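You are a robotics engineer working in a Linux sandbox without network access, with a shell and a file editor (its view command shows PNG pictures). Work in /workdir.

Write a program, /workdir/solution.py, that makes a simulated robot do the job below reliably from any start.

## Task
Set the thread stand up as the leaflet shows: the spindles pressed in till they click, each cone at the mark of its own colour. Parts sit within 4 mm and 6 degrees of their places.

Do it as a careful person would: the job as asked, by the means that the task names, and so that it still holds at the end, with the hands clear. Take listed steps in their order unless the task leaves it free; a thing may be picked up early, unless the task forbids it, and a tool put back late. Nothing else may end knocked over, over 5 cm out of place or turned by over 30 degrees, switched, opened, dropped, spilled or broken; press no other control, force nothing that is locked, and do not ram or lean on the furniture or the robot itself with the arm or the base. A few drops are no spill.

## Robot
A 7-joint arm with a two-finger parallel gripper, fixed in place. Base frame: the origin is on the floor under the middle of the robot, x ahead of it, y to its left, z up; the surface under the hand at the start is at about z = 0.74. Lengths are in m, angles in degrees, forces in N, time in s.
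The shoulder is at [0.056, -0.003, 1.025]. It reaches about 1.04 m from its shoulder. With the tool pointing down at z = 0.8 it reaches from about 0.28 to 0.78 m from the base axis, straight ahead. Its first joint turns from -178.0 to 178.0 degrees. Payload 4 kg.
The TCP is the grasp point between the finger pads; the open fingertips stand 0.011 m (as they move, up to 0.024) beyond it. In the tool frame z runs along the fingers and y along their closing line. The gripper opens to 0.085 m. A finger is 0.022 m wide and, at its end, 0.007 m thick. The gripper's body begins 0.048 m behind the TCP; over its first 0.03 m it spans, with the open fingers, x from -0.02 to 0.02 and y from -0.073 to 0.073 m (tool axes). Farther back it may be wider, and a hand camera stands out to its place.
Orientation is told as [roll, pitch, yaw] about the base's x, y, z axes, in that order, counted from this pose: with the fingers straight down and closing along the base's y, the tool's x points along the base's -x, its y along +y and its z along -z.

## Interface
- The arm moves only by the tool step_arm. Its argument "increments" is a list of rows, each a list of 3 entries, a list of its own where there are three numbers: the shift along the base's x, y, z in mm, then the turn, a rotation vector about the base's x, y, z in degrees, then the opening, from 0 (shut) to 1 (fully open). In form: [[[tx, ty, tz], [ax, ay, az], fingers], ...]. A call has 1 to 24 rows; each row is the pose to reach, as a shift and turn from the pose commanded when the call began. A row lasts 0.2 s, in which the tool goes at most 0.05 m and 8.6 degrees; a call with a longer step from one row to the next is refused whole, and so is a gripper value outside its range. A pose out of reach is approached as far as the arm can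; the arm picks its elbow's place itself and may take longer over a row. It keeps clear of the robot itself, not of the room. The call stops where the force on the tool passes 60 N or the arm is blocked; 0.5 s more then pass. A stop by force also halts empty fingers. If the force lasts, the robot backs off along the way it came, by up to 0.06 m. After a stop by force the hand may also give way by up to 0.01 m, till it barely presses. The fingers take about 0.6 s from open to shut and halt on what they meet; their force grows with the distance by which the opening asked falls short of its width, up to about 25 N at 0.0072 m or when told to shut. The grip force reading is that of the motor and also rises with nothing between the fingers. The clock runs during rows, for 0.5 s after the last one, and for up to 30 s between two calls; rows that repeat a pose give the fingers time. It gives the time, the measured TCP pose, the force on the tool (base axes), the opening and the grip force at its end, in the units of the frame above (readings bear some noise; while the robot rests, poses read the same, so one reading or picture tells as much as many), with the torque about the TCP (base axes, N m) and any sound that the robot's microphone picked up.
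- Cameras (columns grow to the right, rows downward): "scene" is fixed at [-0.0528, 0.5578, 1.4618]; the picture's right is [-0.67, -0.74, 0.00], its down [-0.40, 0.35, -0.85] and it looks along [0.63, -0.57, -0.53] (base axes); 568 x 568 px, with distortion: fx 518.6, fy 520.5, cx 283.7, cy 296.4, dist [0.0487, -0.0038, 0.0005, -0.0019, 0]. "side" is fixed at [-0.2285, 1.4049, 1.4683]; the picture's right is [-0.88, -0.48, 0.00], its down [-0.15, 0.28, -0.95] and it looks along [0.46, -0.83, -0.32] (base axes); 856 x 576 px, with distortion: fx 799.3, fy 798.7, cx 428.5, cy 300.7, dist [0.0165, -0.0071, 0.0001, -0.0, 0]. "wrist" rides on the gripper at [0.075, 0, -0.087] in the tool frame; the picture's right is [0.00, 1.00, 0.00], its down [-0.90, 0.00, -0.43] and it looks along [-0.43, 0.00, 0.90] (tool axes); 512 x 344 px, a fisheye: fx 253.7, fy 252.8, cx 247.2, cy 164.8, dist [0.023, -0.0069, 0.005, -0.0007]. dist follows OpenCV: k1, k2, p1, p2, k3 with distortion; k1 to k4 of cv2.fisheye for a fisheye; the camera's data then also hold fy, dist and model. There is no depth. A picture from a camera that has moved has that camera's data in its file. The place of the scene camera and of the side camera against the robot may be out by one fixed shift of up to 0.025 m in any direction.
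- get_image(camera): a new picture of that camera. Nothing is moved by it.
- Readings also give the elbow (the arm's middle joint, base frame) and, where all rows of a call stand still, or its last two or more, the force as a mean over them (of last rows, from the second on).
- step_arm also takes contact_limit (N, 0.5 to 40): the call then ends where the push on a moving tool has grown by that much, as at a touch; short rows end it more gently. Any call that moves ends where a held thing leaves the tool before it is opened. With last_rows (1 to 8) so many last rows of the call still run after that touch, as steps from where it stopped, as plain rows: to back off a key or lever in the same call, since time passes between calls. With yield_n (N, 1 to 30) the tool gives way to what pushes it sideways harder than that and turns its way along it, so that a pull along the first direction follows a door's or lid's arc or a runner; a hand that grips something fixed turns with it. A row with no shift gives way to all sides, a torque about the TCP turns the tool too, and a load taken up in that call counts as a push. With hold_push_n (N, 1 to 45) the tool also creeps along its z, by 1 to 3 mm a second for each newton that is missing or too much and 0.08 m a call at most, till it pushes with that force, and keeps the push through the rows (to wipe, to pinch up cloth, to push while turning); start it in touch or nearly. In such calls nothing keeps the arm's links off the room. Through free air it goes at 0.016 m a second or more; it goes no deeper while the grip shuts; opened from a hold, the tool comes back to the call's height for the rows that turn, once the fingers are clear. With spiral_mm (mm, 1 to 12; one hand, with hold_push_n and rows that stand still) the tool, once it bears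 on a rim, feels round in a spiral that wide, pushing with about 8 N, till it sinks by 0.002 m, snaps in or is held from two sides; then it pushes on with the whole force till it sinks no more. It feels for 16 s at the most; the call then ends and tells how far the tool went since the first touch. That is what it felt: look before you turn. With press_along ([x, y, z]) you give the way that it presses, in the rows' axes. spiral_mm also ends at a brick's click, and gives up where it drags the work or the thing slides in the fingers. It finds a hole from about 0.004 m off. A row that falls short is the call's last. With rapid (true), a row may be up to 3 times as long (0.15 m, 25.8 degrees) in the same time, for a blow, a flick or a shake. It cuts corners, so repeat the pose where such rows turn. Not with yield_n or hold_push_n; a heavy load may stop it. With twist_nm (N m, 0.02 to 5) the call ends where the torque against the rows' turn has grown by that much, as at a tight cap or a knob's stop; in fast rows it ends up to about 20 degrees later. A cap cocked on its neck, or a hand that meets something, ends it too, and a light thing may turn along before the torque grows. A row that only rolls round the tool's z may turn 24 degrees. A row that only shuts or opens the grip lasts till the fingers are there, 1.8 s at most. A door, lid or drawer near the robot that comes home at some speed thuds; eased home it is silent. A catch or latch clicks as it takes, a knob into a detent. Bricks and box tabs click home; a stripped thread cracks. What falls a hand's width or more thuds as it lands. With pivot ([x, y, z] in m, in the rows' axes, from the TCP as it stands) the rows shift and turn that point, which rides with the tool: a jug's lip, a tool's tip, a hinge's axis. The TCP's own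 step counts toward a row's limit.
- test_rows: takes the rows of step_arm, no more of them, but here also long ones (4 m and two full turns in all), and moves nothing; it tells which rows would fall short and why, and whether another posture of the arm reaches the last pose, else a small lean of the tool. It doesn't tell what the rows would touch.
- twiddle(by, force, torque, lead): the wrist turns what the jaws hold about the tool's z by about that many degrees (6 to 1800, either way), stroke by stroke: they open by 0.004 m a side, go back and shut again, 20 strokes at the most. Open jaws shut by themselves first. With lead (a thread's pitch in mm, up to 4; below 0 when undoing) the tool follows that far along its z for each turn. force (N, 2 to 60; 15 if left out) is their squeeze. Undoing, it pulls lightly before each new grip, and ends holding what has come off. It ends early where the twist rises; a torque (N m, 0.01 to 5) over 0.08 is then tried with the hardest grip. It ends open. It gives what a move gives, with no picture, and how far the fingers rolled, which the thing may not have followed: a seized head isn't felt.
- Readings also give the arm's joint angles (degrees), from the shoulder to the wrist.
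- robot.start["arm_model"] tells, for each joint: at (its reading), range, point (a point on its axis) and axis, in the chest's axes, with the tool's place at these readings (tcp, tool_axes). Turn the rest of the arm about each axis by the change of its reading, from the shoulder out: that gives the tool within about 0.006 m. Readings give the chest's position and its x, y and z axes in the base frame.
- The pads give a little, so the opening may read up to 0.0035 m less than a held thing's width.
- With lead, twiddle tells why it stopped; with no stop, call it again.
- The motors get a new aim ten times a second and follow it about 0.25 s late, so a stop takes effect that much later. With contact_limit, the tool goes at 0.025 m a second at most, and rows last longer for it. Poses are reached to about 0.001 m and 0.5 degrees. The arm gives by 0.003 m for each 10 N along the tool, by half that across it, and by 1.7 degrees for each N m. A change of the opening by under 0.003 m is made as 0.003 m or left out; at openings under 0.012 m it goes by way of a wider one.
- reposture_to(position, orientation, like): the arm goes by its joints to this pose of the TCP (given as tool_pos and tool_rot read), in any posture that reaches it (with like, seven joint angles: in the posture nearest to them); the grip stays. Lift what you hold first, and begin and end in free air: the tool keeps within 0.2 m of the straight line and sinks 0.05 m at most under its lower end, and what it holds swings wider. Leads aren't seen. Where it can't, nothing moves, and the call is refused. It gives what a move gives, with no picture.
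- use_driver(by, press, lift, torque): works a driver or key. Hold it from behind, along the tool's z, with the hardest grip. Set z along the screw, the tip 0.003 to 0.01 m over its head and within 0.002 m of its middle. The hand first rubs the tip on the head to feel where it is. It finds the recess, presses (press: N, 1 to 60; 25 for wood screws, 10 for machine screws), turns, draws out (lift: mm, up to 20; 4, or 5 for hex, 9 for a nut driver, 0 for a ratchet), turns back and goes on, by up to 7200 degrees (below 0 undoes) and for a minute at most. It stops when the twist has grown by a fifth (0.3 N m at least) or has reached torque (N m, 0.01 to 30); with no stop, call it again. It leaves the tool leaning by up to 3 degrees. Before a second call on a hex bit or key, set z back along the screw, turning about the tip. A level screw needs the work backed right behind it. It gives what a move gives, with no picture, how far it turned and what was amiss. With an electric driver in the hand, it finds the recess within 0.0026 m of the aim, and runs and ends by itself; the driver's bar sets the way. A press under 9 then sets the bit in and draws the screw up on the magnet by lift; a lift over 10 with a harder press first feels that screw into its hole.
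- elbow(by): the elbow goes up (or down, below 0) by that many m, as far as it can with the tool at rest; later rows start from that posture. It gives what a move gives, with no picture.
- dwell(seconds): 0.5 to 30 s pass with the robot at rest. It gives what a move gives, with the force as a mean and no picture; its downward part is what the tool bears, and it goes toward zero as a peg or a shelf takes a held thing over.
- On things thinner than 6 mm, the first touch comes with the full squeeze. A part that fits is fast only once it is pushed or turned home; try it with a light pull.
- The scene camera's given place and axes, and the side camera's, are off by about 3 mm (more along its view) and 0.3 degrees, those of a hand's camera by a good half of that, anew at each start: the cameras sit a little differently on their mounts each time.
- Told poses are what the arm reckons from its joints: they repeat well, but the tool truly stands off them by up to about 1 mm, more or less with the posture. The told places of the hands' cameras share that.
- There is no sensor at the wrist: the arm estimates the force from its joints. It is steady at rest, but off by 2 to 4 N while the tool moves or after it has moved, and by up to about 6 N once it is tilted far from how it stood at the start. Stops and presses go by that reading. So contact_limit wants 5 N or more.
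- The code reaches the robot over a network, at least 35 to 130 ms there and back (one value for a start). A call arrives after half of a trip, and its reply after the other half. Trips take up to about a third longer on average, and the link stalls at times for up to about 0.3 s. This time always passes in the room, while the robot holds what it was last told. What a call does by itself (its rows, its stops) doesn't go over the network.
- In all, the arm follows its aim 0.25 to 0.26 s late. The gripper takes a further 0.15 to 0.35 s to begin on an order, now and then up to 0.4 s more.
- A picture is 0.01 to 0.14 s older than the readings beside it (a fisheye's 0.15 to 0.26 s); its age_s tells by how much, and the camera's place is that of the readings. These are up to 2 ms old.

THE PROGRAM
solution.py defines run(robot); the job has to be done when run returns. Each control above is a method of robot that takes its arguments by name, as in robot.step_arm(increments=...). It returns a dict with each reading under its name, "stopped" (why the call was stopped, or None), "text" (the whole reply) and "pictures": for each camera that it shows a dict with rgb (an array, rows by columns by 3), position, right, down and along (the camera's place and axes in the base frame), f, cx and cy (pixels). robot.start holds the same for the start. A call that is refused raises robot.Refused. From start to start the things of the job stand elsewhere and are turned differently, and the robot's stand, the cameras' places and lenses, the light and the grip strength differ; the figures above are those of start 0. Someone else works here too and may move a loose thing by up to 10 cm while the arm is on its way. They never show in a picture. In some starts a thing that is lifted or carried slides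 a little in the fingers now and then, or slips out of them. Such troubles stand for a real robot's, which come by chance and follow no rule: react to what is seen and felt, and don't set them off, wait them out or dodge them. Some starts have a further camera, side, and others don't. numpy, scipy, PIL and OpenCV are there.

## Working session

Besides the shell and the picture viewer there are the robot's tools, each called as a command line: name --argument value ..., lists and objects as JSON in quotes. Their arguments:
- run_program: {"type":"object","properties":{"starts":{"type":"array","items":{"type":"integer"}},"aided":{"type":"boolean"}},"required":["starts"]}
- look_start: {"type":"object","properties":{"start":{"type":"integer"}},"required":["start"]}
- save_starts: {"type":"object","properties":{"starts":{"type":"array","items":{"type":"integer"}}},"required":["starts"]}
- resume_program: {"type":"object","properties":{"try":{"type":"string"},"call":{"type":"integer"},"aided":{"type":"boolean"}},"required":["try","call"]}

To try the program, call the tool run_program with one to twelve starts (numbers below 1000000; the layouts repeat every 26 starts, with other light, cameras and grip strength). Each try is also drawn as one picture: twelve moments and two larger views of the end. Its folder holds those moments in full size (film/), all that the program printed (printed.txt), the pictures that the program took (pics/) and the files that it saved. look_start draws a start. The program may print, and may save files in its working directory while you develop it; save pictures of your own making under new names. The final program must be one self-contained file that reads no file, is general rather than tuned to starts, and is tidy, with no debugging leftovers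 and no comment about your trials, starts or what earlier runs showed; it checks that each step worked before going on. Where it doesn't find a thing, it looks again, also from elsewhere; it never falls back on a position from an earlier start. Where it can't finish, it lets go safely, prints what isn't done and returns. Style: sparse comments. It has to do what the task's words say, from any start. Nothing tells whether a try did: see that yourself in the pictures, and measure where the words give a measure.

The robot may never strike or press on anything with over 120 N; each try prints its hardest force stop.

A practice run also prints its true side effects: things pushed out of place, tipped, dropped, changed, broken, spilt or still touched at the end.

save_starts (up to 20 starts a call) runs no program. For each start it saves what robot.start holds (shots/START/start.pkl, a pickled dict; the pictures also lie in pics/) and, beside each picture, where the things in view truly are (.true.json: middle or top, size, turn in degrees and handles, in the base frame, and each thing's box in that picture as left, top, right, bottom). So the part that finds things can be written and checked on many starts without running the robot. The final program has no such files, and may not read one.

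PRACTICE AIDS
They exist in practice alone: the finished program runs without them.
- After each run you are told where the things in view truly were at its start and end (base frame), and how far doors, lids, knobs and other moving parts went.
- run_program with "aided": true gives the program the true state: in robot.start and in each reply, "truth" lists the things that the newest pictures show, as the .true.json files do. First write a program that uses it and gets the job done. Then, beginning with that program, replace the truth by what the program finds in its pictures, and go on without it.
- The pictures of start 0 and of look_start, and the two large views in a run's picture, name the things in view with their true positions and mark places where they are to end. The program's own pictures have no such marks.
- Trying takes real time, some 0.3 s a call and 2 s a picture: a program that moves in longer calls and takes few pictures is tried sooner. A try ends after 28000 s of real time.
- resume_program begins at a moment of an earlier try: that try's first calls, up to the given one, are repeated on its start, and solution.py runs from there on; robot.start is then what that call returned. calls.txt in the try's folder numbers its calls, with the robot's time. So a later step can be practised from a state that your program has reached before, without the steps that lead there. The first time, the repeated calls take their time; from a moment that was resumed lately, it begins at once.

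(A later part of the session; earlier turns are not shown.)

```bash
cd /workdir && wc -l src/*.py && cat src/90_job.py
```

```text
  114 src/10_geometry.py
  134 src/20_view.py
  108 src/30_shapes.py
  124 src/40_fitting.py
  174 src/50_finding.py
  115 src/60_arm.py
  141 src/70_planning.py
   71 src/75_choices.py
  156 src/80_bench.py
  160 src/85_hand.py
  327 src/90_job.py
 1624 total


HOVER = 0.025


class Job:
    def __init__(self, robot):
        self.bench = Bench()
        self.hand = Hand(robot, self.bench)
        self.arm, self.hitches, self.misses = self.hand.arm, (Setback, robot.Refused), 0

    def lost(self):
        return [part for part in self.bench.parts if not part.pose and part is not self.hand.part]

    def look_from(self, tools):
        return [self.hand.look() for tool in tools if self.hand.go(tool)]

    def survey(self, radius):
        """Pictures of the whole table from above."""
        if not self.bench.base and self.arm.tool.p[2] < TABLE + 0.32:
            self.arm.move(self.arm.aim.at_height(TABLE + 0.34))
        bearings = sorted((-62, -42, -22, 0, 20, 40), reverse=azimuth(self.arm.tool.p) > -10)
        return self.look_from([Pose(SHOULDER + rot_z(b) @ [radius, 0, 0], tool_rotation(b + 15, 12)).at_height(TABLE + 0.33)
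                               for b in bearings])

    def look_over(self, place):
        """Nearer pictures of one patch of the table."""
        point, views = np.array([*place[:2], TABLE]), []
        distances = (0.34,) if any(part.kind == "mast" for part in self.lost()) else (0.21, 0.27, 0.34)
        for aside, lean in ((-0.06, 15), (0, 0), (0.06, 15)):
            spot = point + rot_z(azimuth(point)) @ [0, aside, 0]
            tools = (aimed_at(spot, azimuth(point) + 20, lean + more, d) for d in distances for more in (0, 15, 30))
            if any(self.hand.go(tool) for tool in tools):
                views.append(self.hand.look())
        return views

    def find_stand(self):
        """Finds the stand, wherever it is now, and gives the pictures taken for that."""
        views, bench = [], self.bench
        for radius in (0.46, 0.36, 0.54):
            views += self.survey(radius)
            if views and not bench.base:
                self.arm.lens.whiten(views)
            if bench.base and bench.track_base(views, self.hand.load()):
                return views
            base = find_base(views, self.hand.load())
            if base and not bench.base:
                bench.unpack(base, views)
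            if base:
                bench.move_base(base)
                return views
        raise Missing("the stand is nowhere to be seen")

    def calibrate(self, views):
        """Finds the camera's true seat on the hand from how the stand looks in these views."""
        fit = Fit(BASE, self.bench.base, views, (0.004, 0.004, 0.0005), (0.1, 0.1, 1), lens=self.arm.lens, rounds=4)
        self.bench.move_base(fit.pose.levelled())
        for view in views:
            view.refresh()

    def get_bearings(self):
        bench = self.bench
        self.arm.fingers(FULL_GAP)
        views = self.find_stand()
        self.calibrate(views)
        bench.leaflet = find_leaflet(bench.base, views)
        bench.detect(views, self.lost(), fallen=False)
        hole = bench.base @ (PLATE * UP)
        stances = (20, 0, 0.16), (20, 35, 0.1), (20, 0, 0.08), (95, 10, 0.08), (170, -25, 0.09), (170, 0, 0.15)
        near = self.look_from([aimed_at(hole, azimuth(hole) + turned, lean, distance) for turned, lean, distance in stances])
        self.calibrate(views + near)
        for part in bench.parts:
            part.pose = None
        bench.detect(views + near[:1], self.lost())
        for part in self.lost():
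            with contextlib.suppress(Setback):
                self.search(part)
        bench.note_racks()

    def search(self, part):
        """Looks for a lost part or its like: where it was last, then over the whole table, then patch by patch."""
        if part.pose:
            return
        self.arm.fingers(FULL_GAP)
        patches = [np.array([x, y]) for y in np.arange(-0.55 - 0.1 * (self.misses % 2), 0.5, 0.2) for x in (0.42, 0.68)]
        if part.hint is None:
            part.hint = next((other.middle for other in self.bench.parts if other.kind == part.kind and other.pose), None)
        if part.hint is not None:
            patches = [part.hint, None] + sorted(patches, key=lambda patch: norm(patch - part.hint[:2]))
        for place in patches + [None]:
            views = self.find_stand() if place is None else self.look_over(place)
            self.bench.detect(views, self.lost())
            if part.pose:
                return
            if place is not None and place is part.hint:
                self.bench.voids.append((part.name, place))
        self.misses += 1
        raise Missing(f"the {part.name} is nowhere to be seen")

    def plan_grasp(self, part, seat, rise):
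        """A grasp that leads straight to the seat or, failing that, to a spot where the part can be taken anew."""
        bench, things = self.bench, self.bench.things(but=part)
        grasp = (choose_grasp(part, rise, things, lambda held: placement(part, held, bench.home(seat), stroke(seat) + HOVER, things)[0])
                 or choose_grasp(part, rise, things, lambda held: parking(part, held, bench.base, things)[0]))
        if not grasp:
            bench.forget(part)
            raise Setback(f"the {part.name} cannot be gripped where it is")
        return grasp

    def sight(self, part, grasp, views, shift, tilt):
        """Measures a part again; gives the grasp moved along with it."""
        before = part.pose
        fit = self.bench.track(part, before, views, shift, tilt)
        if not part.pose or (fit.by_view[-1] < 0.08 and fit.lengths[-1] > 60):
            part.pose = None
            raise Setback(f"the {part.name} is not where it was seen")
        return grasp._replace(pose=part.pose @ before.inverse() @ grasp.pose)

    def pick(self, part, seat):
        hand, arm = self.hand, self.arm
        arm.fingers(GRIPS[part.kind].opening)
        rise = self.bench.entry(seat).p[2] + HOVER - part.pose.p[2] if self.bench.in_line(part, seat) else 0
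        for _ in range(4):
            planned = self.plan_grasp(part, seat, rise)
            tool = planned.pose @ planned.held.inverse()
            lift = headroom(part.shape, planned.pose, tool, rise) * UP
            views = hand.peek(tool.shifted(lift))
            if not hand.go_above(tool, lift[2]):
                part.shunned.append(tool)
                raise Setback(f"there is no way to the {part.name}")
            views.append(hand.look())
            grasp = self.sight(part, planned, views, 0.004, 3 if part.pose.tilt < 10 else 6)
            change = planned.pose.inverse() @ grasp.pose
            if norm(change @ part.shape.middle - part.shape.middle) < 0.006 and norm(rotvec(change.R)) < 0.1:
                break
        tool = grasp.pose @ grasp.held.inverse()
        hand.move(tool.shifted(lift))
        part.shunned.append(tool)
        if hand.lower(tool.p[2], 8) > (0.009 if part.pose.tilt > 45 else 0.004):
            raise Setback(f"the way down to the {part.name} is blocked")
        if arm.stopped and part.pose.tilt > 45:
            hand.move(arm.aim.shifted(0.002 * UP))
        grasp = self.sight(part, grasp, views + [hand.look()], 0.0015, 1.5)
        tool = grasp.pose @ grasp.held.inverse()
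        amiss = (tool.p - arm.tool.p) * (1, 1, part.kind == "pad")
        if norm(amiss) > 0.0012:
            hand.move(arm.aim.shifted(amiss))
        hand.take(part, grasp)
        hand.move(arm.aim.shifted(lift), step=0.015)
        hand.look()
        part.shunned.pop()

    def park(self):
        """Sets the carried part down on the bare table."""
        hand = self.hand
        _, tool = parking(hand.part, hand.held, self.bench.base, self.bench.things())
        if not hand.go_above(tool, 0.04):
            raise Setback(f"there is no way to set the {hand.part.name} down")
        hand.look()
        hand.lower(tool.p[2] - 0.003)
        hand.release()

    def insert(self, seat):
        """Brings the carried part over its seat and lowers it in; False if it needs a new grip for that."""
        hand, arm, bench, depth = self.hand, self.arm, self.bench, stroke(seat)

        def tool(height):
            return tool_for(hand.held, bench.entry(seat).shifted(height * UP), spin)

        for _ in range(5):
            _, way = placement(hand.part, hand.held, bench.home(seat), depth + HOVER, bench.things())
            if not way:
                return False
            (spin, drop), views = way, []
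            if not hand.go_above(tool(drop - depth), HOVER + depth - drop):
                raise Setback(f"there is no way to the place of the {bench.describe(seat)}")
            for height in (0.006, 0.004):
                views.append(hand.look())
                if not bench.track_base(views, hand.load()):
                    self.find_stand()
                    break
                if norm(rotvec(tool(0).R @ arm.tool.R.T)) > 0.12:
                    break
                hand.move(tool(height), step=0.01)
            else:
                top, bottom = tool(0).p[2], tool(drop - depth).p[2]
                if self.thread(top, bottom) if seat.kind == "pad" else self.sink(seat, bottom):
                    return True
                hand.move(arm.aim.at_height(tool(HOVER).p[2]), step=0.015)
        raise Setback(f"the {bench.describe(seat)} does not go in")

    def thread(self, top, bottom):
        """Works a pad onto its spindle; one that bears on the tip tilts in the fingers, away from where it has to go."""
        hand, arm = self.hand, self.arm
        pad = arm.tool @ hand.held
        for depth in (0.003, 0.005, 0.008, 0.013):
            aside = -0.0008 * unit(pad.axis * (1, 1, 0)) * (pad.tilt > 6)
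            hand.move(arm.aim.shifted(aside).at_height(top - depth), step=0.002)
            hand.look()
            pad = arm.tool @ hand.held
            if pad.tilt > 22:
                return False
        if pad.p[2] > self.bench.base.p[2] + LEVELS["pad"].entry - 0.007:
            return False
        hand.lower(bottom, 10)
        return True

    def sink(self, seat, height):
        """Lowers a part from the mouth of its seat, feeling for the way in if it bears on the rim."""
        hand, arm = self.hand, self.arm
        arm.clicked = False
        if hand.lower(height - 0.002) > 0.007:
            arm.feel_down(10, 4)
            if hand.lower(height - 0.002) > 0.007 and not arm.clicked:
                return False
        if seat.kind == "spindle" and not arm.clicked:
            arm.move(arm.aim.shifted(-0.008 * UP), contact_limit=20)
        return True

    def measure(self, part, seat):
        """Looks how a part that was let go sits in its seat; twice if need be, as it may still be sliding down."""
        bench, left = self.bench, part.pose
        for _ in range(2):
            views = [self.hand.look()] + self.hand.peek(self.arm.aim)
            bench.track_base(views)
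            bench.track(part, Pose(bench.home(seat).p, align(left.axis, UP) @ left.R), views, 0.002, 2)
            if not part.pose:
                bench.track(part, left, views, 0.008, 8)
            if bench.seated(part, seat):
                return

    def mount(self, part, seat):
        hand, arm, bench = self.hand, self.arm, self.bench
        arm.clicked = False
        if not bench.seated(part, seat):
            self.pick(part, seat)
            if not self.insert(seat):
                self.park()
                return
            hand.release(stroke(seat) + HOVER)
            self.measure(part, seat)
        if bench.in_line(part, seat):
            top = part.pose @ (part.shape.height * UP)
            if part.kind == "spindle" and not arm.clicked:
                hand.press(top, (20, 32, 45))
                self.measure(part, seat)
                if not arm.clicked and part.tries < 3:
                    raise Setback(f"the {bench.describe(seat)} did not click")
            elif part.kind == "guide" and not bench.seated(part, seat):
                hand.press(top, (12,))
                self.measure(part, seat)
        if not bench.seated(part, seat):
            raise Setback(f"the {bench.describe(seat)} does not sit right")
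        bench.mounted[seat] = part

    def open_seats(self):
        return [seat for seat in SEATS if seat not in self.bench.mounted]

    def mount_next(self, kind):
        """Mounts the part of this kind that promises least trouble."""
        bench = self.bench
        if self.hand.part:
            self.park()
        for part in self.lost():
            if part.kind == kind:
                self.search(part)
        pairs = [(part, seat) for seat in self.open_seats() if seat.kind == kind for part in bench.suited(seat)]
        part, seat = min(pairs, key=lambda pair: (not bench.in_line(*pair), pair[0].tries, round(norm(pair[0].pose.p - bench.base.p), 3),
                                                  -norm(pair[0].pose.p - bench.home(pair[1]).p)))
        part.tries += 1
        self.mount(part, seat)

    def inspect(self):
        """Looks at the finished stand from the front, and reopens the seats whose parts are not in them."""
        bench = self.bench
        self.arm.fingers(FULL_GAP)
        spots = [bench.base @ [0, y, 0.15] for y in (-0.06, 0.06, 0)]
        views = self.look_from([aimed_at(spot, azimuth(spot) + 15, 35, 0.24) for spot in spots])
        bench.track_base(views)
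        for seat in SEATS:
            if views and seat.kind in ("cone", "mast", "guide"):
                part = bench.mounted.pop(seat)
                bench.track(part, part.pose, views, 0.002, 2)
                if bench.seated(part, seat):
                    bench.mounted[seat] = part

    def assemble(self):
        """Takes the leaflet's steps in order, trying each again after a setback."""
        self.get_bearings()
        spare = collections.Counter({kind: 14 for kind in LEVELS})
        while self.open_seats():
            kind = self.open_seats()[0].kind
            spare[kind] -= 1
            try:
                self.mount_next(kind)
            except self.hitches as hitch:
                spare[kind] -= 6 * isinstance(hitch, Missing)
                if spare[kind] <= 0:
                    raise
                print(f"Trying again: {hitch}.")
                self.hand.withdraw()
            if not self.open_seats():
                self.inspect()
            if spare[kind] < 0:
                return

    def let_go(self):
        """Sets down what is still carried and takes the hand clear."""
        with contextlib.suppress(*self.hitches):
            self.hand.withdraw()
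            if self.hand.part:
                self.park()
        if self.hand.part:
            self.hand.lower(TABLE + 0.02)
            self.hand.release()
        self.hand.withdraw()


def run(robot):
    job = Job(robot)
    try:
        job.assemble()
    except job.hitches as hitch:
        print(f"Giving up: {hitch}.")
    job.let_go()
    undone = [job.bench.describe(seat) for seat in job.open_seats()]
    print("Not done: " + ", ".join(undone) + "." if undone else "The thread stand is set up.")
```

```bash
cd /workdir && cat src/85_hand.py
```

```text
def aimed_at(point, yaw, lean, distance):
    R = tool_rotation(yaw, lean)
    return Pose(point - distance * R[:, 2], R)


class Hand:
    """The arm with what it carries, moving clear of the things on the bench."""

    def __init__(self, robot, bench):
        self.arm, self.bench = Arm(robot), bench
        self.part = self.grasp = self.held = self.grip_gap = None

    def balls(self):
        balls = hand_balls(round(self.arm.gap, 3))
        return np.vstack([balls, skin_balls(self.part.shape, self.held, 0.003)]) if self.part else balls

    def room(self, tool):
        return clearance(self.balls(), [tool], self.bench.things())

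    def load(self):
        return [(self.part.shape, self.arm.tool @ self.held)] if self.part else []

    def persist(self, move):
        """Makes a move; if it is stopped for a lost grip that turns out to hold, goes on."""
        for _ in range(4):
            if move():
                return True
            if not self.part or "left the tool" not in self.arm.stopped:
                break
            self.arm.move(self.arm.aim)
            self.look()
        return False

    def move(self, goal, **options):
        return self.persist(lambda: self.arm.move(goal, **options))

    def lower(self, height, force=6):
        """Goes straight down until something is felt; tells how far short it ended."""
        for _ in range(2):
            self.move(self.arm.aim.at_height(height), contact_limit=force)
            if self.arm.tool.p[2] - height < 0.0045:
                break
        return self.arm.tool.p[2] - height

    def go(self, goal, joints=None):
        """Takes a clear way to a pose in free air; tells whether it got there."""
        arm = self.arm
        joints = posture([goal], arm.joints)[1] if joints is None else joints
        if joints is None or self.room(goal) < 0.003:
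            return False
        path = route(arm.aim, arm.joints, goal, joints, self.balls(), self.bench.things())
        return path is not None and all(self.leg(*stop) for stop in path)

    def go_above(self, tool, height):
        """Goes to a height over a pose, in a posture from which the hand can come straight down."""
        above = tool.shifted(height * UP)
        return self.go(above, posture([above, tool], self.arm.joints)[1])

    def leg(self, goal, joints):
        """One stretch of a way, straight in the joints; a long one is taken in halves."""
        arm = self.arm
        span = np.abs(joints - arm.joints).max()
        if span < 20 and norm(goal.p - arm.aim.p) < 0.09:
            return self.move(goal, step=0.025)
        if span < 70 and self.persist(lambda: arm.swing(goal, joints)):
            return True
        if span < 70 and arm.stopped:
            return False
        if span < 12:
            return self.move(goal, step=0.025)
        halfway = (arm.joints + joints) / 2
        return self.leg(tool_at(halfway), halfway) and self.leg(goal, joints)

    def look(self):
        """Takes a picture, and checks in it how a carried part sits in the fingers."""
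        view = self.arm.look()
        if self.part and not self.see_load(view):
            part, self.part = self.part, None
            part.hint = (self.arm.tool @ self.held) @ part.shape.middle
            self.arm.fingers(GRIPS[part.kind].opening)
            raise Setback(f"the {part.name} slipped from the fingers")
        return view

    def see_load(self, view):
        """Measures how the carried part has slid or swung; False if it is no longer between the fingers."""
        if self.arm.gap < 0.004:
            return False
        shape = PINCHED_PAD if self.part.kind == "pad" else self.part.shape
        point, closing, last = self.grasp.height * UP, view.tool.R @ EY, view.tool @ self.held
        between = view.tool @ [(x, 0, fingertip(view.gap) - z) for x in (-0.009, 0, 0.009) for z in np.arange(0, 0.036, 0.003)]

        def fit_from(held, doubt):
            pose = view.tool @ held
            axes = np.column_stack([np.cross(closing, pose.axis), closing, pose.axis])
            fit = Fit(shape, pose, [view], (0.0008 * doubt, 0.0004, 0.004 * doubt), (0.4, 2.5 * doubt, 0.01), axes, pose @ point)
            fit.support *= shape.distance(fit.pose.inverse() @ between).min() < 0.002
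            return fit

        fit = fit_from(self.grasp.held, 1)
        if fit.support < 0.3:
            pivot = self.grasp.held @ point
            swung = [Pose(pivot, rot_y(a)) @ self.grasp.held.shifted(-pivot) for a in range(-60, 61, 15)]
            other = max((fit_from(held, 3) for held in swung + [self.held]),
                        key=lambda fit: fit.support - 0.003 * angle(fit.pose.axis, last.axis))
            if other.support > max(0.2, fit.support + 0.1):
                fit, self.grasp = other, self.grasp._replace(held=view.tool.inverse() @ other.pose)
        if fit.support > 0.15:
            self.held = view.tool.inverse() @ fit.pose
        return fit.support > 0.15 or (self.part.kind != "pad" and abs(self.arm.gap - self.grip_gap) < 0.003)

    def peek(self, tool):
        """A picture from beside a tool pose, to give depth to the one taken from the pose itself."""
        side, back = tool.R @ EY, -rot_z(azimuth(tool.p)) @ EX
        for (z, x), way in itertools.product(((0.025, 0), (0, 0), (0.025, 0.04)), (1, -1)):
            goal = tool.shifted(way * 0.04 * side + z * UP + x * back)
            if self.room(goal) > 0.012 and self.go(goal):
                return [self.look()]
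        return []

    def take(self, part, grasp):
        """Shuts the fingers on a part that stands between them; felt only gets a light squeeze."""
        grip, point = GRIPS[part.kind], grasp.height * UP
        for opening in (grip.width + 0.008, grip.width) if part.kind == "pad" else (0,):
            self.arm.fingers(opening)
        if not 0.7 * grip.width < self.arm.gap < 1.3 * grip.width:
            self.arm.fingers(grip.opening)
            raise Setback(f"the fingers missed the {part.name}")
        seen = self.arm.tool.inverse() @ (grasp.pose @ point)
        self.held = grasp.held.shifted((seen - grasp.held @ point) * (1, 0, 1))
        self.part, self.grasp, self.grip_gap, part.pose = part, grasp._replace(held=self.held), self.arm.gap, None

    def release(self, rise=0.0):
        """Lets go and draws straight up."""
        part, self.part = self.part, None
        part.pose = self.arm.tool @ self.held
        self.arm.fingers(GRIPS[part.kind].opening)
        self.arm.move(self.arm.aim.shifted(headroom(part.shape, part.pose, self.arm.tool, rise) * UP), step=0.02)

    def withdraw(self):
        """Draws straight up into free air."""
        if self.arm.tool.p[2] < TABLE + 0.32:
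            goals = [self.arm.aim.shifted(rise * UP) for rise in (0.04, 0.07, 0.11)]
            self.arm.move(next((goal for goal in goals if self.room(goal) > 0.015), goals[-1]), step=0.02)

    def press(self, point, forces):
        """Presses straight down on a point with the shut fingertips, with one force after the other till it clicks."""
        arm = self.arm
        tools = [aimed_at(point, azimuth(point) + turned, 0, fingertip(0) + 0.03) for turned in (25, 70, 115, -25)]
        tool = min(tools, key=lambda tool: posture([tool, tool.shifted(-0.04 * UP)], arm.joints)[0])
        if not self.go(tool):
            raise Setback("there is no way to press from above")
        arm.fingers(0)
        self.lower(tool.p[2] - 0.032)
        for force in forces:
            if not arm.clicked:
                arm.move(arm.aim, rest=8, hold_push_n=force)
        arm.move(tool.shifted(0.01 * UP))
        arm.fingers(0.04)
```

```bash
cd /workdir && cat src/80_bench.py
```

```text
Seat = collections.namedtuple("Seat", "kind slot")
# heights of a part's foot over the table where it enters its seat and where it is home, and how far it may stand proud
Levels = collections.namedtuple("Levels", "entry home proud")
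LEVELS = {"spindle": Levels(PLATE, 0.006, 0.004), "pad": Levels(0.1, PLATE, 0.015), "holder": Levels(0.1, 0.026, 0.004),
          "cone": Levels(0.1, 0.026, 0.004), "mast": Levels(SOCKET_TOP, PLATE, 0.004), "guide": Levels(0.27, 0.252, 0.005)}
SEATS = [Seat(kind, slot) for kind in LEVELS for slot in ((None,) if kind in ("mast", "guide") else range(3))]


def stroke(seat):
    return LEVELS[seat.kind].entry - LEVELS[seat.kind].home


class Bench:
    """What is known about the things on the table."""

    def __init__(self):
        self.base = self.leaflet = self.colours = None
        self.parts, self.racks, self.voids, self.mounted = [], [], [], {}

    def unpack(self, base, views):
        self.base, self.colours = base, mark_colours(base, views)
        self.parts = ([Part("cone", cone_shape(colour), colour) for colour in COLOURS]
                      + [Part(kind, shape) for kind, shape in (("holder", HOLDER), ("pad", PAD)) for _ in SLOTS]
                      + [Part("guide", guide_shape(self.colours)), Part("mast", MAST)]
                      + [Part("spindle", SPINDLE) for _ in SLOTS])

    def things(self, but=None):
        """What the hand has to keep clear of; the fingertips may come nearer to the stand's plate than to the rest."""
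        known = [(part.shape, part.pose) for part in self.parts if part is not but]
        known += [(BASE, self.base and self.base.shifted(-0.0025 * UP)), (LEAFLET, self.leaflet)]
        return [(shape, pose) for shape, pose in known + self.racks if pose]

    def screens(self, point, but=None, reach=0.13):
        """The parts that may hide something at this point."""
        return [(part.shape, part.pose) for part in self.parts
                if part.pose and part is not but and norm((part.middle - point)[:2]) < reach]

    def suited(self, seat):
        """The loose parts that belong in a seat."""
        return [part for part in self.parts if part.kind == seat.kind and part not in self.mounted.values()
                and (not part.colour or part.colour == self.colours[seat.slot])]

    def describe(self, seat):
        place = f" at the {self.colours[seat.slot]} mark" if self.colours and seat.slot is not None else ""
        return seat.kind + place

    def entry(self, seat):
        """The pose of a part that is about to enter its seat."""
        spot = (SOCKET_X, 0) if seat.slot is None else (0, SLOTS[seat.slot])
        return self.base @ Pose([*spot, LEVELS[seat.kind].entry])

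    def home(self, seat):
        return self.entry(seat).shifted(-stroke(seat) * UP)

    def in_line(self, part, seat):
        """Whether a part stands upright in or over its seat; the guide's weight leans the mast a little."""
        if not part.pose or part.pose.tilt > (22 if part.kind == "pad" else 10):
            return False
        aside = norm((part.pose.p - self.home(seat).p)[:2])
        return aside < 0.011 and abs(wrap(part.pose.yaw - self.base.yaw)) < 10 if part.kind == "guide" else aside < 0.004

    def seated(self, part, seat):
        return self.in_line(part, seat) and part.pose.p[2] - self.home(seat).p[2] < LEVELS[seat.kind].proud

    def move_base(self, pose):
        change, self.base = pose @ self.base.inverse(), pose
        for part in self.mounted.values():
            part.pose = change @ part.pose

    def track_base(self, views, screens=()):
        """Measures the stand again; False if the views show that it is not where it was."""
        screens = self.screens(self.base.p, reach=0.2) + list(screens)
        for doubt, enough in ((1, 0.25), (4, 0.35)):
            fit = Fit(BASE, self.base, views, (0.002 * doubt, 0.002 * doubt, 0.0003), (0.05, 0.05, 0.5 * doubt), screens=screens)
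            if fit.lengths.max() < 250:
                return True
            if fit.support > enough:
                self.move_base(fit.pose.levelled())
                return True
        return False

    def track(self, part, guess, views, shift, tilt):
        """Measures a part near a guess, and forgets its place if it is not there."""
        fit = refit(part, guess, views, shift, tilt, self.screens(guess.p, but=part))
        sunk = max(0, TABLE - (fit.pose @ part.shape.skin)[:, 2].min())
        part.pose = fit.pose.shifted(sunk * UP) if (fit.proof if len(views) > 1 else fit.support) > 0.2 else None
        part.hint = guess @ part.shape.middle
        return fit

    def taken(self, shape, pose):
        """Whether a thing of this shape and pose would lie within a known one or under the leaflet."""
        points = pose @ shape.skin
        behind, along, _ = self.leaflet.inverse() @ (pose @ shape.middle)
        if behind > -0.003 and abs(along) < 0.22:
            return True
        inside = np.zeros(len(points), bool)
        for other, place in self.things():
            if norm(place @ other.middle - pose @ shape.middle) < other.size + shape.size and other not in RACKS.values():
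                inside |= other.distance(place.inverse() @ points) < (-0.001 if other is BASE else 0.004)
        return inside.mean() > 0.4

    def detect(self, views, lost, fallen=True):
        """Looks through the views for these parts, first as they usually stand, then fallen."""
        for thorough, name in itertools.product({False, fallen}, dict.fromkeys(part.name for part in lost)):
            alike = [part for part in lost if part.name == name and not part.pose]
            if not alike:
                continue
            tries = [(self.lifted(alike[0].shape, pose), *doubt) for pose, *doubt in guesses(alike[0], views, thorough)]
            tries += [guess for seat in SEATS if seat.kind == alike[0].kind for guess in self.perches(seat, thorough)]
            fits = [self.try_guess(alike[0], views, *guess) for guess in tries]
            for fit in sorted(filter(None, fits), key=lambda fit: -fit.proof):
                if alike and self.credible(alike[0], fit, 0.25 if thorough and not alike[0].colour else 0.2):
                    alike.pop().pose = fit.pose

    def perches(self, seat, thorough):
        """Guesses at a part that is in its seat or, if thorough, stuck on its way in."""
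        if not thorough:
            return [(self.home(seat), 0.003, 2)]
        stances = [(share, np.eye(3)) for share in (0.3, 0.65, 1)]
        if seat.kind == "pad":
            stances += [(0.95, rot_z(toward) @ rot_y(30)) for toward in range(0, 360, 60)]
        return [(self.home(seat) @ Pose(share * stroke(seat) * UP, R), (0.003, 0.003, 0.012), 6) for share, R in stances]

    def credible(self, part, fit, least):
        """Whether a fit shows a real part; where a nearer look has found nothing, it takes more to believe it."""
        middle = fit.pose @ part.shape.middle
        doubts = sum(name == part.name and norm(place - middle) < 0.02 for name, place in self.voids)
        floor = (fit.pose @ part.shape.skin)[:, 2].min() - TABLE
        highest = 0.28 if part.kind == "guide" else 0.11
        return fit.proof > least + 0.1 * doubts and -0.006 < floor < highest and not self.taken(part.shape, fit.pose)

    def forget(self, part):
        """Marks a part as having to be looked for, first where it was thought to be."""
        part.hint, part.pose = part.middle, None

    def lifted(self, shape, pose):
        """Raises a guess that was made for the table where the stand's plate lies under it."""
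        x, y, _ = self.base.inverse() @ (pose @ shape.middle)
        return pose.shifted((PLATE - 0.003) * UP) if BASE.distance(np.array([x, y, PLATE / 2])) < 0 else pose

    def try_guess(self, part, views, guess, shift, tilt):
        middle = guess @ part.shape.middle
        if self.taken(part.shape, guess):
            return None
        near = sorted((view for view in views if view.sees(middle)[0]), key=lambda view: view.pixel_size(middle))[:4]
        return refit(part, guess, near, shift, tilt, self.screens(middle)) if len(near) > 1 else None

    def note_racks(self):
        """Spindles and mast that stand at the outset do so in racks."""
        for kind, rack in RACKS.items():
            poses = [part.pose for part in self.parts if part.kind == kind and part.pose and part.pose.tilt < 5]
            for pose in poses:
                row = max((other.p - pose.p for other in poses), key=norm)
                self.racks.append((rack, Pose(pose.p, rot_z(heading(row) + 90 if row.any() else pose.yaw))))
```

```bash
cd /workdir && cat src/60_arm.py src/70_planning.py src/75_choices.py
```

```text
SHOULDER = np.array([0.06, 0.0, 1.025])
UPPER_ARM, FOREARM, WRIST = 0.4208, 0.3143, 0.3095
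JOINT_LIMITS = np.array([170, 120, 165, 138, 160, 110, 166])
FULL_GAP = 0.085


class Setback(Exception):
    """A step did not work out, but may be tried again."""


class Missing(Setback):
    """A search of the whole table was in vain."""


def azimuth(p):
    return heading(p - SHOULDER)


def forearm_at(joints):
    upper = rot_z(joints[0]) @ rot_y(joints[1])
    return Pose(SHOULDER + UPPER_ARM * upper[:, 2], upper @ rot_z(-joints[2]) @ rot_y(joints[3]))


def tool_at(joints):
    hand = rot_z(-joints[4]) @ rot_y(joints[5]) @ rot_z(180 - joints[6])
    return forearm_at(joints) @ Pose(FOREARM * UP + WRIST * hand[:, 2], hand)


def joints_for(tool, swivel, flip):
    """Joint angles for a tool pose with the elbow swung aside by swivel degrees, or None."""
    wrist = tool.p - WRIST * tool.axis - SHOULDER
    span = norm(wrist)
    if not 0.26 < span < UPPER_ARM + FOREARM - 0.016:
        return None
    ahead = wrist / span
    aside = rot_z(heading(ahead)) @ EY
    out = np.cos(np.radians(swivel)) * np.cross(ahead, aside) + np.sin(np.radians(swivel)) * aside
    cosine = (UPPER_ARM ** 2 + span ** 2 - FOREARM ** 2) / (2 * UPPER_ARM * span)
    upper = cosine * ahead + np.sqrt(1 - cosine ** 2) * out
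    joints, frame = [], np.eye(3)
    for link, way, sign in ((upper, 1, 1), (wrist - UPPER_ARM * upper, -1, 1), (tool.axis, -1, flip)):
        local = frame.T @ link
        around, bend = heading(sign * local), sign * angle(local, UP)
        joints += [way * around, bend]
        frame = frame @ rot_z(around) @ rot_y(bend)
    joints = np.array(joints + [-heading(frame.T @ -tool.R[:, 0])])
    return joints if (np.abs(joints) < JOINT_LIMITS).all() else None


def posture(tools, near=None):
    """The easiest posture for the first pose from which the others can be reached in a line: its strain and joints."""
    best = (np.inf, None)
    for flip, swivel in itertools.product((1, -1), (0, -15, 15, -30, 30, -50, 50)):
        strain = abs(swivel) / 30 + (flip < 0) / 2
        if strain > best[0]:
            continue
        chain = [joints_for(tool, swivel, flip) for tool in tools]
        if any(joints is None or np.abs(joints - chain[0]).max() > 70 for joints in chain[:1] + chain):
            continue
        strain += sum(max(0, 20 - abs(joints[5])) / 10 for joints in chain)
        if near is not None:
            strain += np.abs(chain[0] - near).max() / 100
        best = min(best, (strain, chain[0]), key=lambda option: option[0])
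    return best


class Arm:
    """The robot's controls, in terms of tool poses."""

    def __init__(self, robot):
        self.robot, self.lens, self.clicked = robot, Lens(), False
        self.note(robot.start)
        self.aim, self.opening = self.tool, self.gap

    def note(self, reply, goal=None):
        R = Rotation.from_euler("xyz", reply["tool_rot"], degrees=True).as_matrix()
        self.tool = Pose(reply["tool_pos"], R @ TOOL_DOWN)
        self.gap, self.joints = reply["finger_gap"], np.array(reply["joint angles"])
        self.stopped = reply.get("stopped") or ""
        self.clicked |= any(word in str(reply.get("heard")) for word in ("snap", "click"))
        miss = np.inf if goal is None or self.stopped else norm(goal.p - self.tool.p) + 0.1 * norm(rotvec(goal.R @ self.tool.R.T))
        self.aim = goal if miss < 0.0018 else self.tool
        return miss < 0.006

    def move(self, goal, opening=None, step=0.04, rest=1, **options):
        """Goes in a straight line; tells whether the tool got there."""
        self.opening = self.opening if opening is None else opening
        shift, spin = 1000 * (goal.p - self.aim.p), np.degrees(rotvec(goal.R @ self.aim.R.T))
        count = int(np.clip(np.ceil(max(norm(shift) / 1000 / step, norm(spin) / 8)), 1, 24 - rest))
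        shares = [min(1, (i + 1) / count) for i in range(count + rest)]
        rows = [[(s * shift).tolist(), (s * spin).tolist(), float(min(1, self.opening / FULL_GAP))] for s in shares]
        return self.note(self.robot.step_arm(increments=rows, **options), goal)

    def fingers(self, opening):
        self.move(self.aim, opening)

    def feel_down(self, force, radius):
        """Presses down and searches in a spiral for a way in."""
        self.move(self.aim, rest=2, hold_push_n=force, spiral_mm=radius, press_along=[0, 0, -1])
        self.aim = self.tool

    def swing(self, goal, joints):
        """Goes by the joints; tells whether the tool got there."""
        angles = Rotation.from_matrix(goal.R @ TOOL_DOWN).as_euler("xyz", degrees=True)
        try:
            reply = self.robot.reposture_to(position=goal.p.tolist(), orientation=angles.tolist(), like=joints.tolist())
        except self.robot.Refused:
            self.stopped = ""
            return False
        return self.note(reply, goal)

    def look(self):
        return View(self.robot.get_image(camera="wrist")["pictures"]["wrist"], self.lens, self.tool, self.gap)


@functools.lru_cache
def hand_balls(gap):
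    """Balls that cover the hand, as rows of centre and radius in the tool frame."""
    balls = []
    for corners in finger_boxes(gap):
        points = np.vstack([(corners + np.roll(corners, k, 0)) / 2 for k in (0, 2)])
        balls += [(*p, 0) for p in points]
    balls += [(0, y, -0.07, 0.021) for y in (-0.03, 0, 0.03)]
    balls += [(0, 0, z, 0.046) for z in np.arange(-0.105, -0.34, -0.03)]
    balls += [(0.08, 0, -0.1, 0.027), (0.05, 0, -0.12, 0.015), (-0.05, 0, -0.11, 0.026)]
    return np.array(balls + [(0.058, y, -0.165, 0.024) for y in (-0.03, 0, 0.03)])


def skin_balls(shape, pose=Pose([0, 0, 0]), radius=0.0):
    return np.column_stack([pose @ shape.skin, np.full(len(shape.skin), radius)])


FOREARM_BALLS = np.array([(0, 0, z, 0.05) for z in np.linspace(0.1, FOREARM, 6)])


def clearance(balls, tools, things):
    """The least room between the things and the balls, carried through these tool poses."""
    points, radii = np.vstack([tool @ balls[:, :3] for tool in tools]), np.tile(balls[:, 3], len(tools))
    room = 0.05
    for shape, pose in things:
        near = np.linalg.norm(points - pose @ shape.middle, axis=1) - radii < shape.size + room
        if near.any():
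            room = min(room, (shape.distance(pose.inverse() @ points[near]) - radii[near]).min())
    return room


def lowest(balls, tools):
    return min(((tool @ balls[:, :3])[:, 2] - balls[:, 3]).min() for tool in tools)


def farthest(balls, tools):
    return max((np.linalg.norm((tool @ balls[:, :3])[:, :2], axis=1) + balls[:, 3]).max() for tool in tools)


def stance_cost(tool, lift, gap, things):
    """How awkward it is for the hand to come straight down to this pose; infinite where it cannot."""
    strain, joints = posture([tool, tool.shifted(lift * UP)])
    balls = hand_balls(gap)
    if strain == np.inf or lowest(balls[balls[:, 2] < -0.03], [tool]) < TABLE + 0.02:
        return np.inf
    room = min(clearance(balls, [tool.shifted(z * UP) for z in np.linspace(0, lift, 5)], things),
               clearance(FOREARM_BALLS, [forearm_at(joints)], things) - 0.015)
    return np.inf if room < 0.003 else strain + 300 * max(0, 0.018 - room)


def bearing_cost(tool):
    """The hand works best with its camera on the robot's side."""
    return abs(wrap(heading(tool.R @ EY) - 90 - azimuth(tool.p) - 25)) / 60


def cheapest(options, extra):
    """Of (cost, option) pairs, the one whose cost with extra(option) is least, as such a pair."""
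    best = (np.inf, None)
    for cost, option in sorted(options, key=lambda pair: pair[0]):
        if cost >= best[0]:
            break
        best = min(best, (cost + extra(option), option), key=lambda pair: pair[0])
    return best


# heights: where on its axis a part is gripped; bite: how far the fingertips pass that point; lean: of the hand to that axis
Grip = collections.namedtuple("Grip", "heights bite width opening lean")
GRIPS = {"spindle": Grip((0.08, 0.068), 0.022, 0.009, 0.03, 15),
         "pad": Grip((0.003,), 0.007, 0.0465, 0.066, 20),
         "holder": Grip((0.028,), 0.012, 0.028, 0.048, 15),
         "cone": Grip((0.07, 0.082), 0.014, 0.045, 0.066, 15),
         "mast": Grip((0.23, 0.165), 0.022, 0.012, 0.036, 20),
         "guide": Grip((0.015,), 0.008, 0.024, 0.044, 15)}
Grasp = collections.namedtuple("Grasp", "pose held height lean")


def grasps(part):
    """The ways to take a part between the fingers, each with its cost."""
    grip, shape = GRIPS[part.kind], part.shape
    poses = [part.pose]
    if part.kind in ("mast", "pad"):
        poses.append(part.pose @ Pose([0, 0, shape.height], rot_y(180)))
    rolls = {"guide": (0,), "mast": (0, 90, 180, 270)}.get(part.kind, range(0, 360, 10))
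    foot = (part.pose @ shape.skin)[:, 2].min()
    floors = [foot + 0.001]
    if part.kind == "pad":
        # the fingertips have to go right down beside a pad; on a peg it has room for them below it
        perched = foot > TABLE + 0.0105 and not -0.0025 < foot - TABLE - PLATE < 0.01
        floors = [foot] + [foot - 0.008] * int(perched)
    for pose, roll, floor in itertools.product(poses, rolls, floors):
        if part.round and pose.tilt > 20:
            pose = Pose(pose.p, rot_z(heading(pose.axis)) @ rot_y(pose.tilt))
        pose = pose @ Pose([0, 0, 0], rot_z(roll))
        for (rank, height), lean in itertools.product(enumerate(grip.heights), range(-175, 180, 5)):
            R = pose.R @ tool_rotation(0, lean)
            if -R[2, 2] < 0.6 or (part.kind == "guide" and not 0 <= lean <= 45):
                continue
            point = pose @ [0, 0, height]
            dip = 0.011 * abs(R[2, 0]) + (grip.width / 2 + 0.007) * abs(R[2, 1])
            bite = min(grip.bite, (point[2] - floor - dip) / -R[2, 2])
            if bite + 0.011 * abs(R[2, 0]) < 0.0015 or (part.kind == "pad" and bite < 0.002):
                continue
            tool = Pose(point - (fingertip(grip.width) - bite) * R[:, 2], R)
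            cost = abs(abs(lean) - grip.lean) / 15 + 2 * (lean < 0) + 3 * abs(R[2, 1]) + 150 * (grip.bite - bite)
            sideways = pose.tilt > 45
            cost += (rank != (sideways and part.kind != "cone")) + bearing_cost(tool) * (0.3 if sideways else 1)
            yield cost, Grasp(pose, tool.inverse() @ pose, height, lean)


def route(start, joints, goal, goal_joints, balls, things):
    """Poses with their joints by which the arm can swing to the goal, clear of all things, over the table and fairly low."""
    room = min(0.02, clearance(balls, [start, goal], things) - 0.002)
    floor = min(TABLE + 0.05, lowest(balls, [start, goal]) - 0.003)
    bound = max(0.92, farthest(balls, [start, goal]) + 0.01)

    def aside(tool, height, radius):
        out = (tool.p - SHOULDER) * (1, 1, 0)
        return tool.at_height(max(tool.p[2], height)).shifted(-unit(out) * max(0, norm(out) - radius))

    def clear(a, qa, b, qb):
        errors = a.p - tool_at(qa).p, b.p - tool_at(qb).p
        shares = np.linspace(0, 1, int(max(norm(b.p - a.p) / 0.012, np.abs(qb - qa).max() / 4)) + 3)
        tools = [tool_at(qa + s * (qb - qa)).shifted((1 - s) * errors[0] + s * errors[1]) for s in shares]
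        return (lowest(balls, tools) > floor and farthest(balls, tools) < bound and clearance(balls, tools, things) > room
                and clearance(FOREARM_BALLS, [forearm_at(qa + s * (qb - qa)) for s in shares], things) > 0.015)

    low = min(start.p[2], goal.p[2])
    for rise, radius in sorted(itertools.product((0, 0.04, 0.08, 0.13, 0.19, 0.26, 0.34), (1, 0.52, 0.42)),
                               key=lambda way: way[0] + (0.06 if way[1] < 1 else 0) + (0.03 if way[1] < 0.5 else 0)):
        path = [(start, joints)]
        for end, inward in ((start, 1), (start, radius), (goal, radius), (goal, 1)):
            stop = aside(end, low + rise, inward)
            if min(norm(stop.p - path[-1][0].p), norm(stop.p - goal.p)) > 0.01:
                _, q = posture([stop], joints if end is start else goal_joints)
                path += [(stop, q)] if q is not None else []
        path.append((goal, goal_joints))
        if all(clear(*a, *b) for a, b in zip(path, path[1:])):
            return path[1:]
    return None


def headroom(shape, pose, tool, least=0.0):
    """How far the hand has to rise for its fingertips to be above a part."""
    return max(0.05, least, (pose @ shape.skin)[:, 2].max() - (tool @ [0, 0, fingertip(0)])[2] + 0.018)


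def tool_for(held, pose, spin):
    return pose @ Pose([0, 0, 0], rot_z(spin)) @ held.inverse()


def placement(part, held, pose, rise, things):
    """The easiest way to bring a held part down to a pose: its cost, the turn about the part's axis and the drop left."""
    spins = {"guide": (0,), "mast": (0, 90, 180, 270)}.get(part.kind, range(0, 360, 10))
    drops = (0.002, 0.005, 0.008, 0.012, 0.018, 0.026) if part.kind == "pad" else (0,)
    # the camera must not see a pad edge-on
    most_lean = 42 if part.kind == "pad" else 66
    gap, options = GRIPS[part.kind].opening, []
    for spin, drop in itertools.product(spins, drops):
        tool = tool_for(held, pose.shifted(drop * UP), spin)
        lean = angle(tool.axis, -UP)
        if lean < most_lean and lowest(hand_balls(gap), [tool]) > TABLE:
            options.append((bearing_cost(tool) + max(0, lean - 35) / 15 + 300 * drop + 3 * abs(tool.R[2, 1]), (spin, drop)))

    def extra(option):
        tool = tool_for(held, pose.shifted(option[1] * UP), option[0])
        return stance_cost(tool, headroom(part.shape, pose, tool, rise), gap, things)

    return cheapest(options, extra)


def parking(part, held, base, things):
    """The best way to set a part down on the bare table for a new grip: its cost and the tool's pose."""
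    stances = [(0, 0, 0)] if part.kind in ("pad", "holder", "cone", "guide") else []
    if part.kind not in ("pad", "guide"):
        tilt = 96 if part.kind in ("holder", "cone") else 90
        stances += [(cost, tilt, way * toward) for cost, toward in ((2, 90), (3, 120), (3, 60)) for way in (1, -1)]
    spots, options = [base @ [x, y, 0] for x in (-0.14, -0.21) for y in (0, -0.07, 0.07)], []
    for (cost, tilt, toward), spot in itertools.product(stances, spots):
        pose = resting(part.shape, spot, tilt, azimuth(spot) + toward, TABLE)
        if clearance(skin_balls(part.shape), [pose], things) > 0.03:
            options.append((cost + 4 * norm(spot - spots[0]), pose))
    cost, pose = cheapest(options, lambda pose: placement(part, held, pose, 0, things)[0])
    if pose:
        spin, drop = placement(part, held, pose, 0, things)[1]
        return cost, tool_for(held, pose.shifted(drop * UP), spin)
    balls = np.vstack([hand_balls(GRIPS[part.kind].opening), skin_balls(part.shape, held)])
    tools = [Pose(spot, tool_rotation(azimuth(spot) + 20, 10)) for spot in spots]
    tools = [tool.shifted((TABLE - lowest(balls, [tool])) * UP) for tool in tools]
    return 20, max(tools, key=lambda tool: clearance(balls, [tool], things))


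def choose_grasp(part, rise, things, onward):
    """The best grasp, given what the rest will cost with the part held so; None if there is none."""
    gap, known = GRIPS[part.kind].opening, {}

    def extra(grasp):
        tool = grasp.pose @ grasp.held.inverse()
        key = grasp.height, grasp.lean, round(grasp.held.p[2] / 0.003)
        if known.get(key) == np.inf:
            return np.inf
        lift = headroom(part.shape, grasp.pose, tool, rise)
        cost = stance_cost(tool, lift, gap, things)
        way_down = [tool.shifted(z * UP) for z in np.linspace(0, lift, 5)]
        if cost == np.inf or clearance(hand_balls(gap), way_down, [(part.shape, grasp.pose)]) < 0.003:
            return np.inf
        if key not in known:
            known[key] = onward(grasp.held)
        return cost + known[key] + 2 * sum(norm(rotvec(tool.R @ other.R.T)) < 0.3 for other in part.shunned)

    return cheapest(grasps(part), extra)[1]
```

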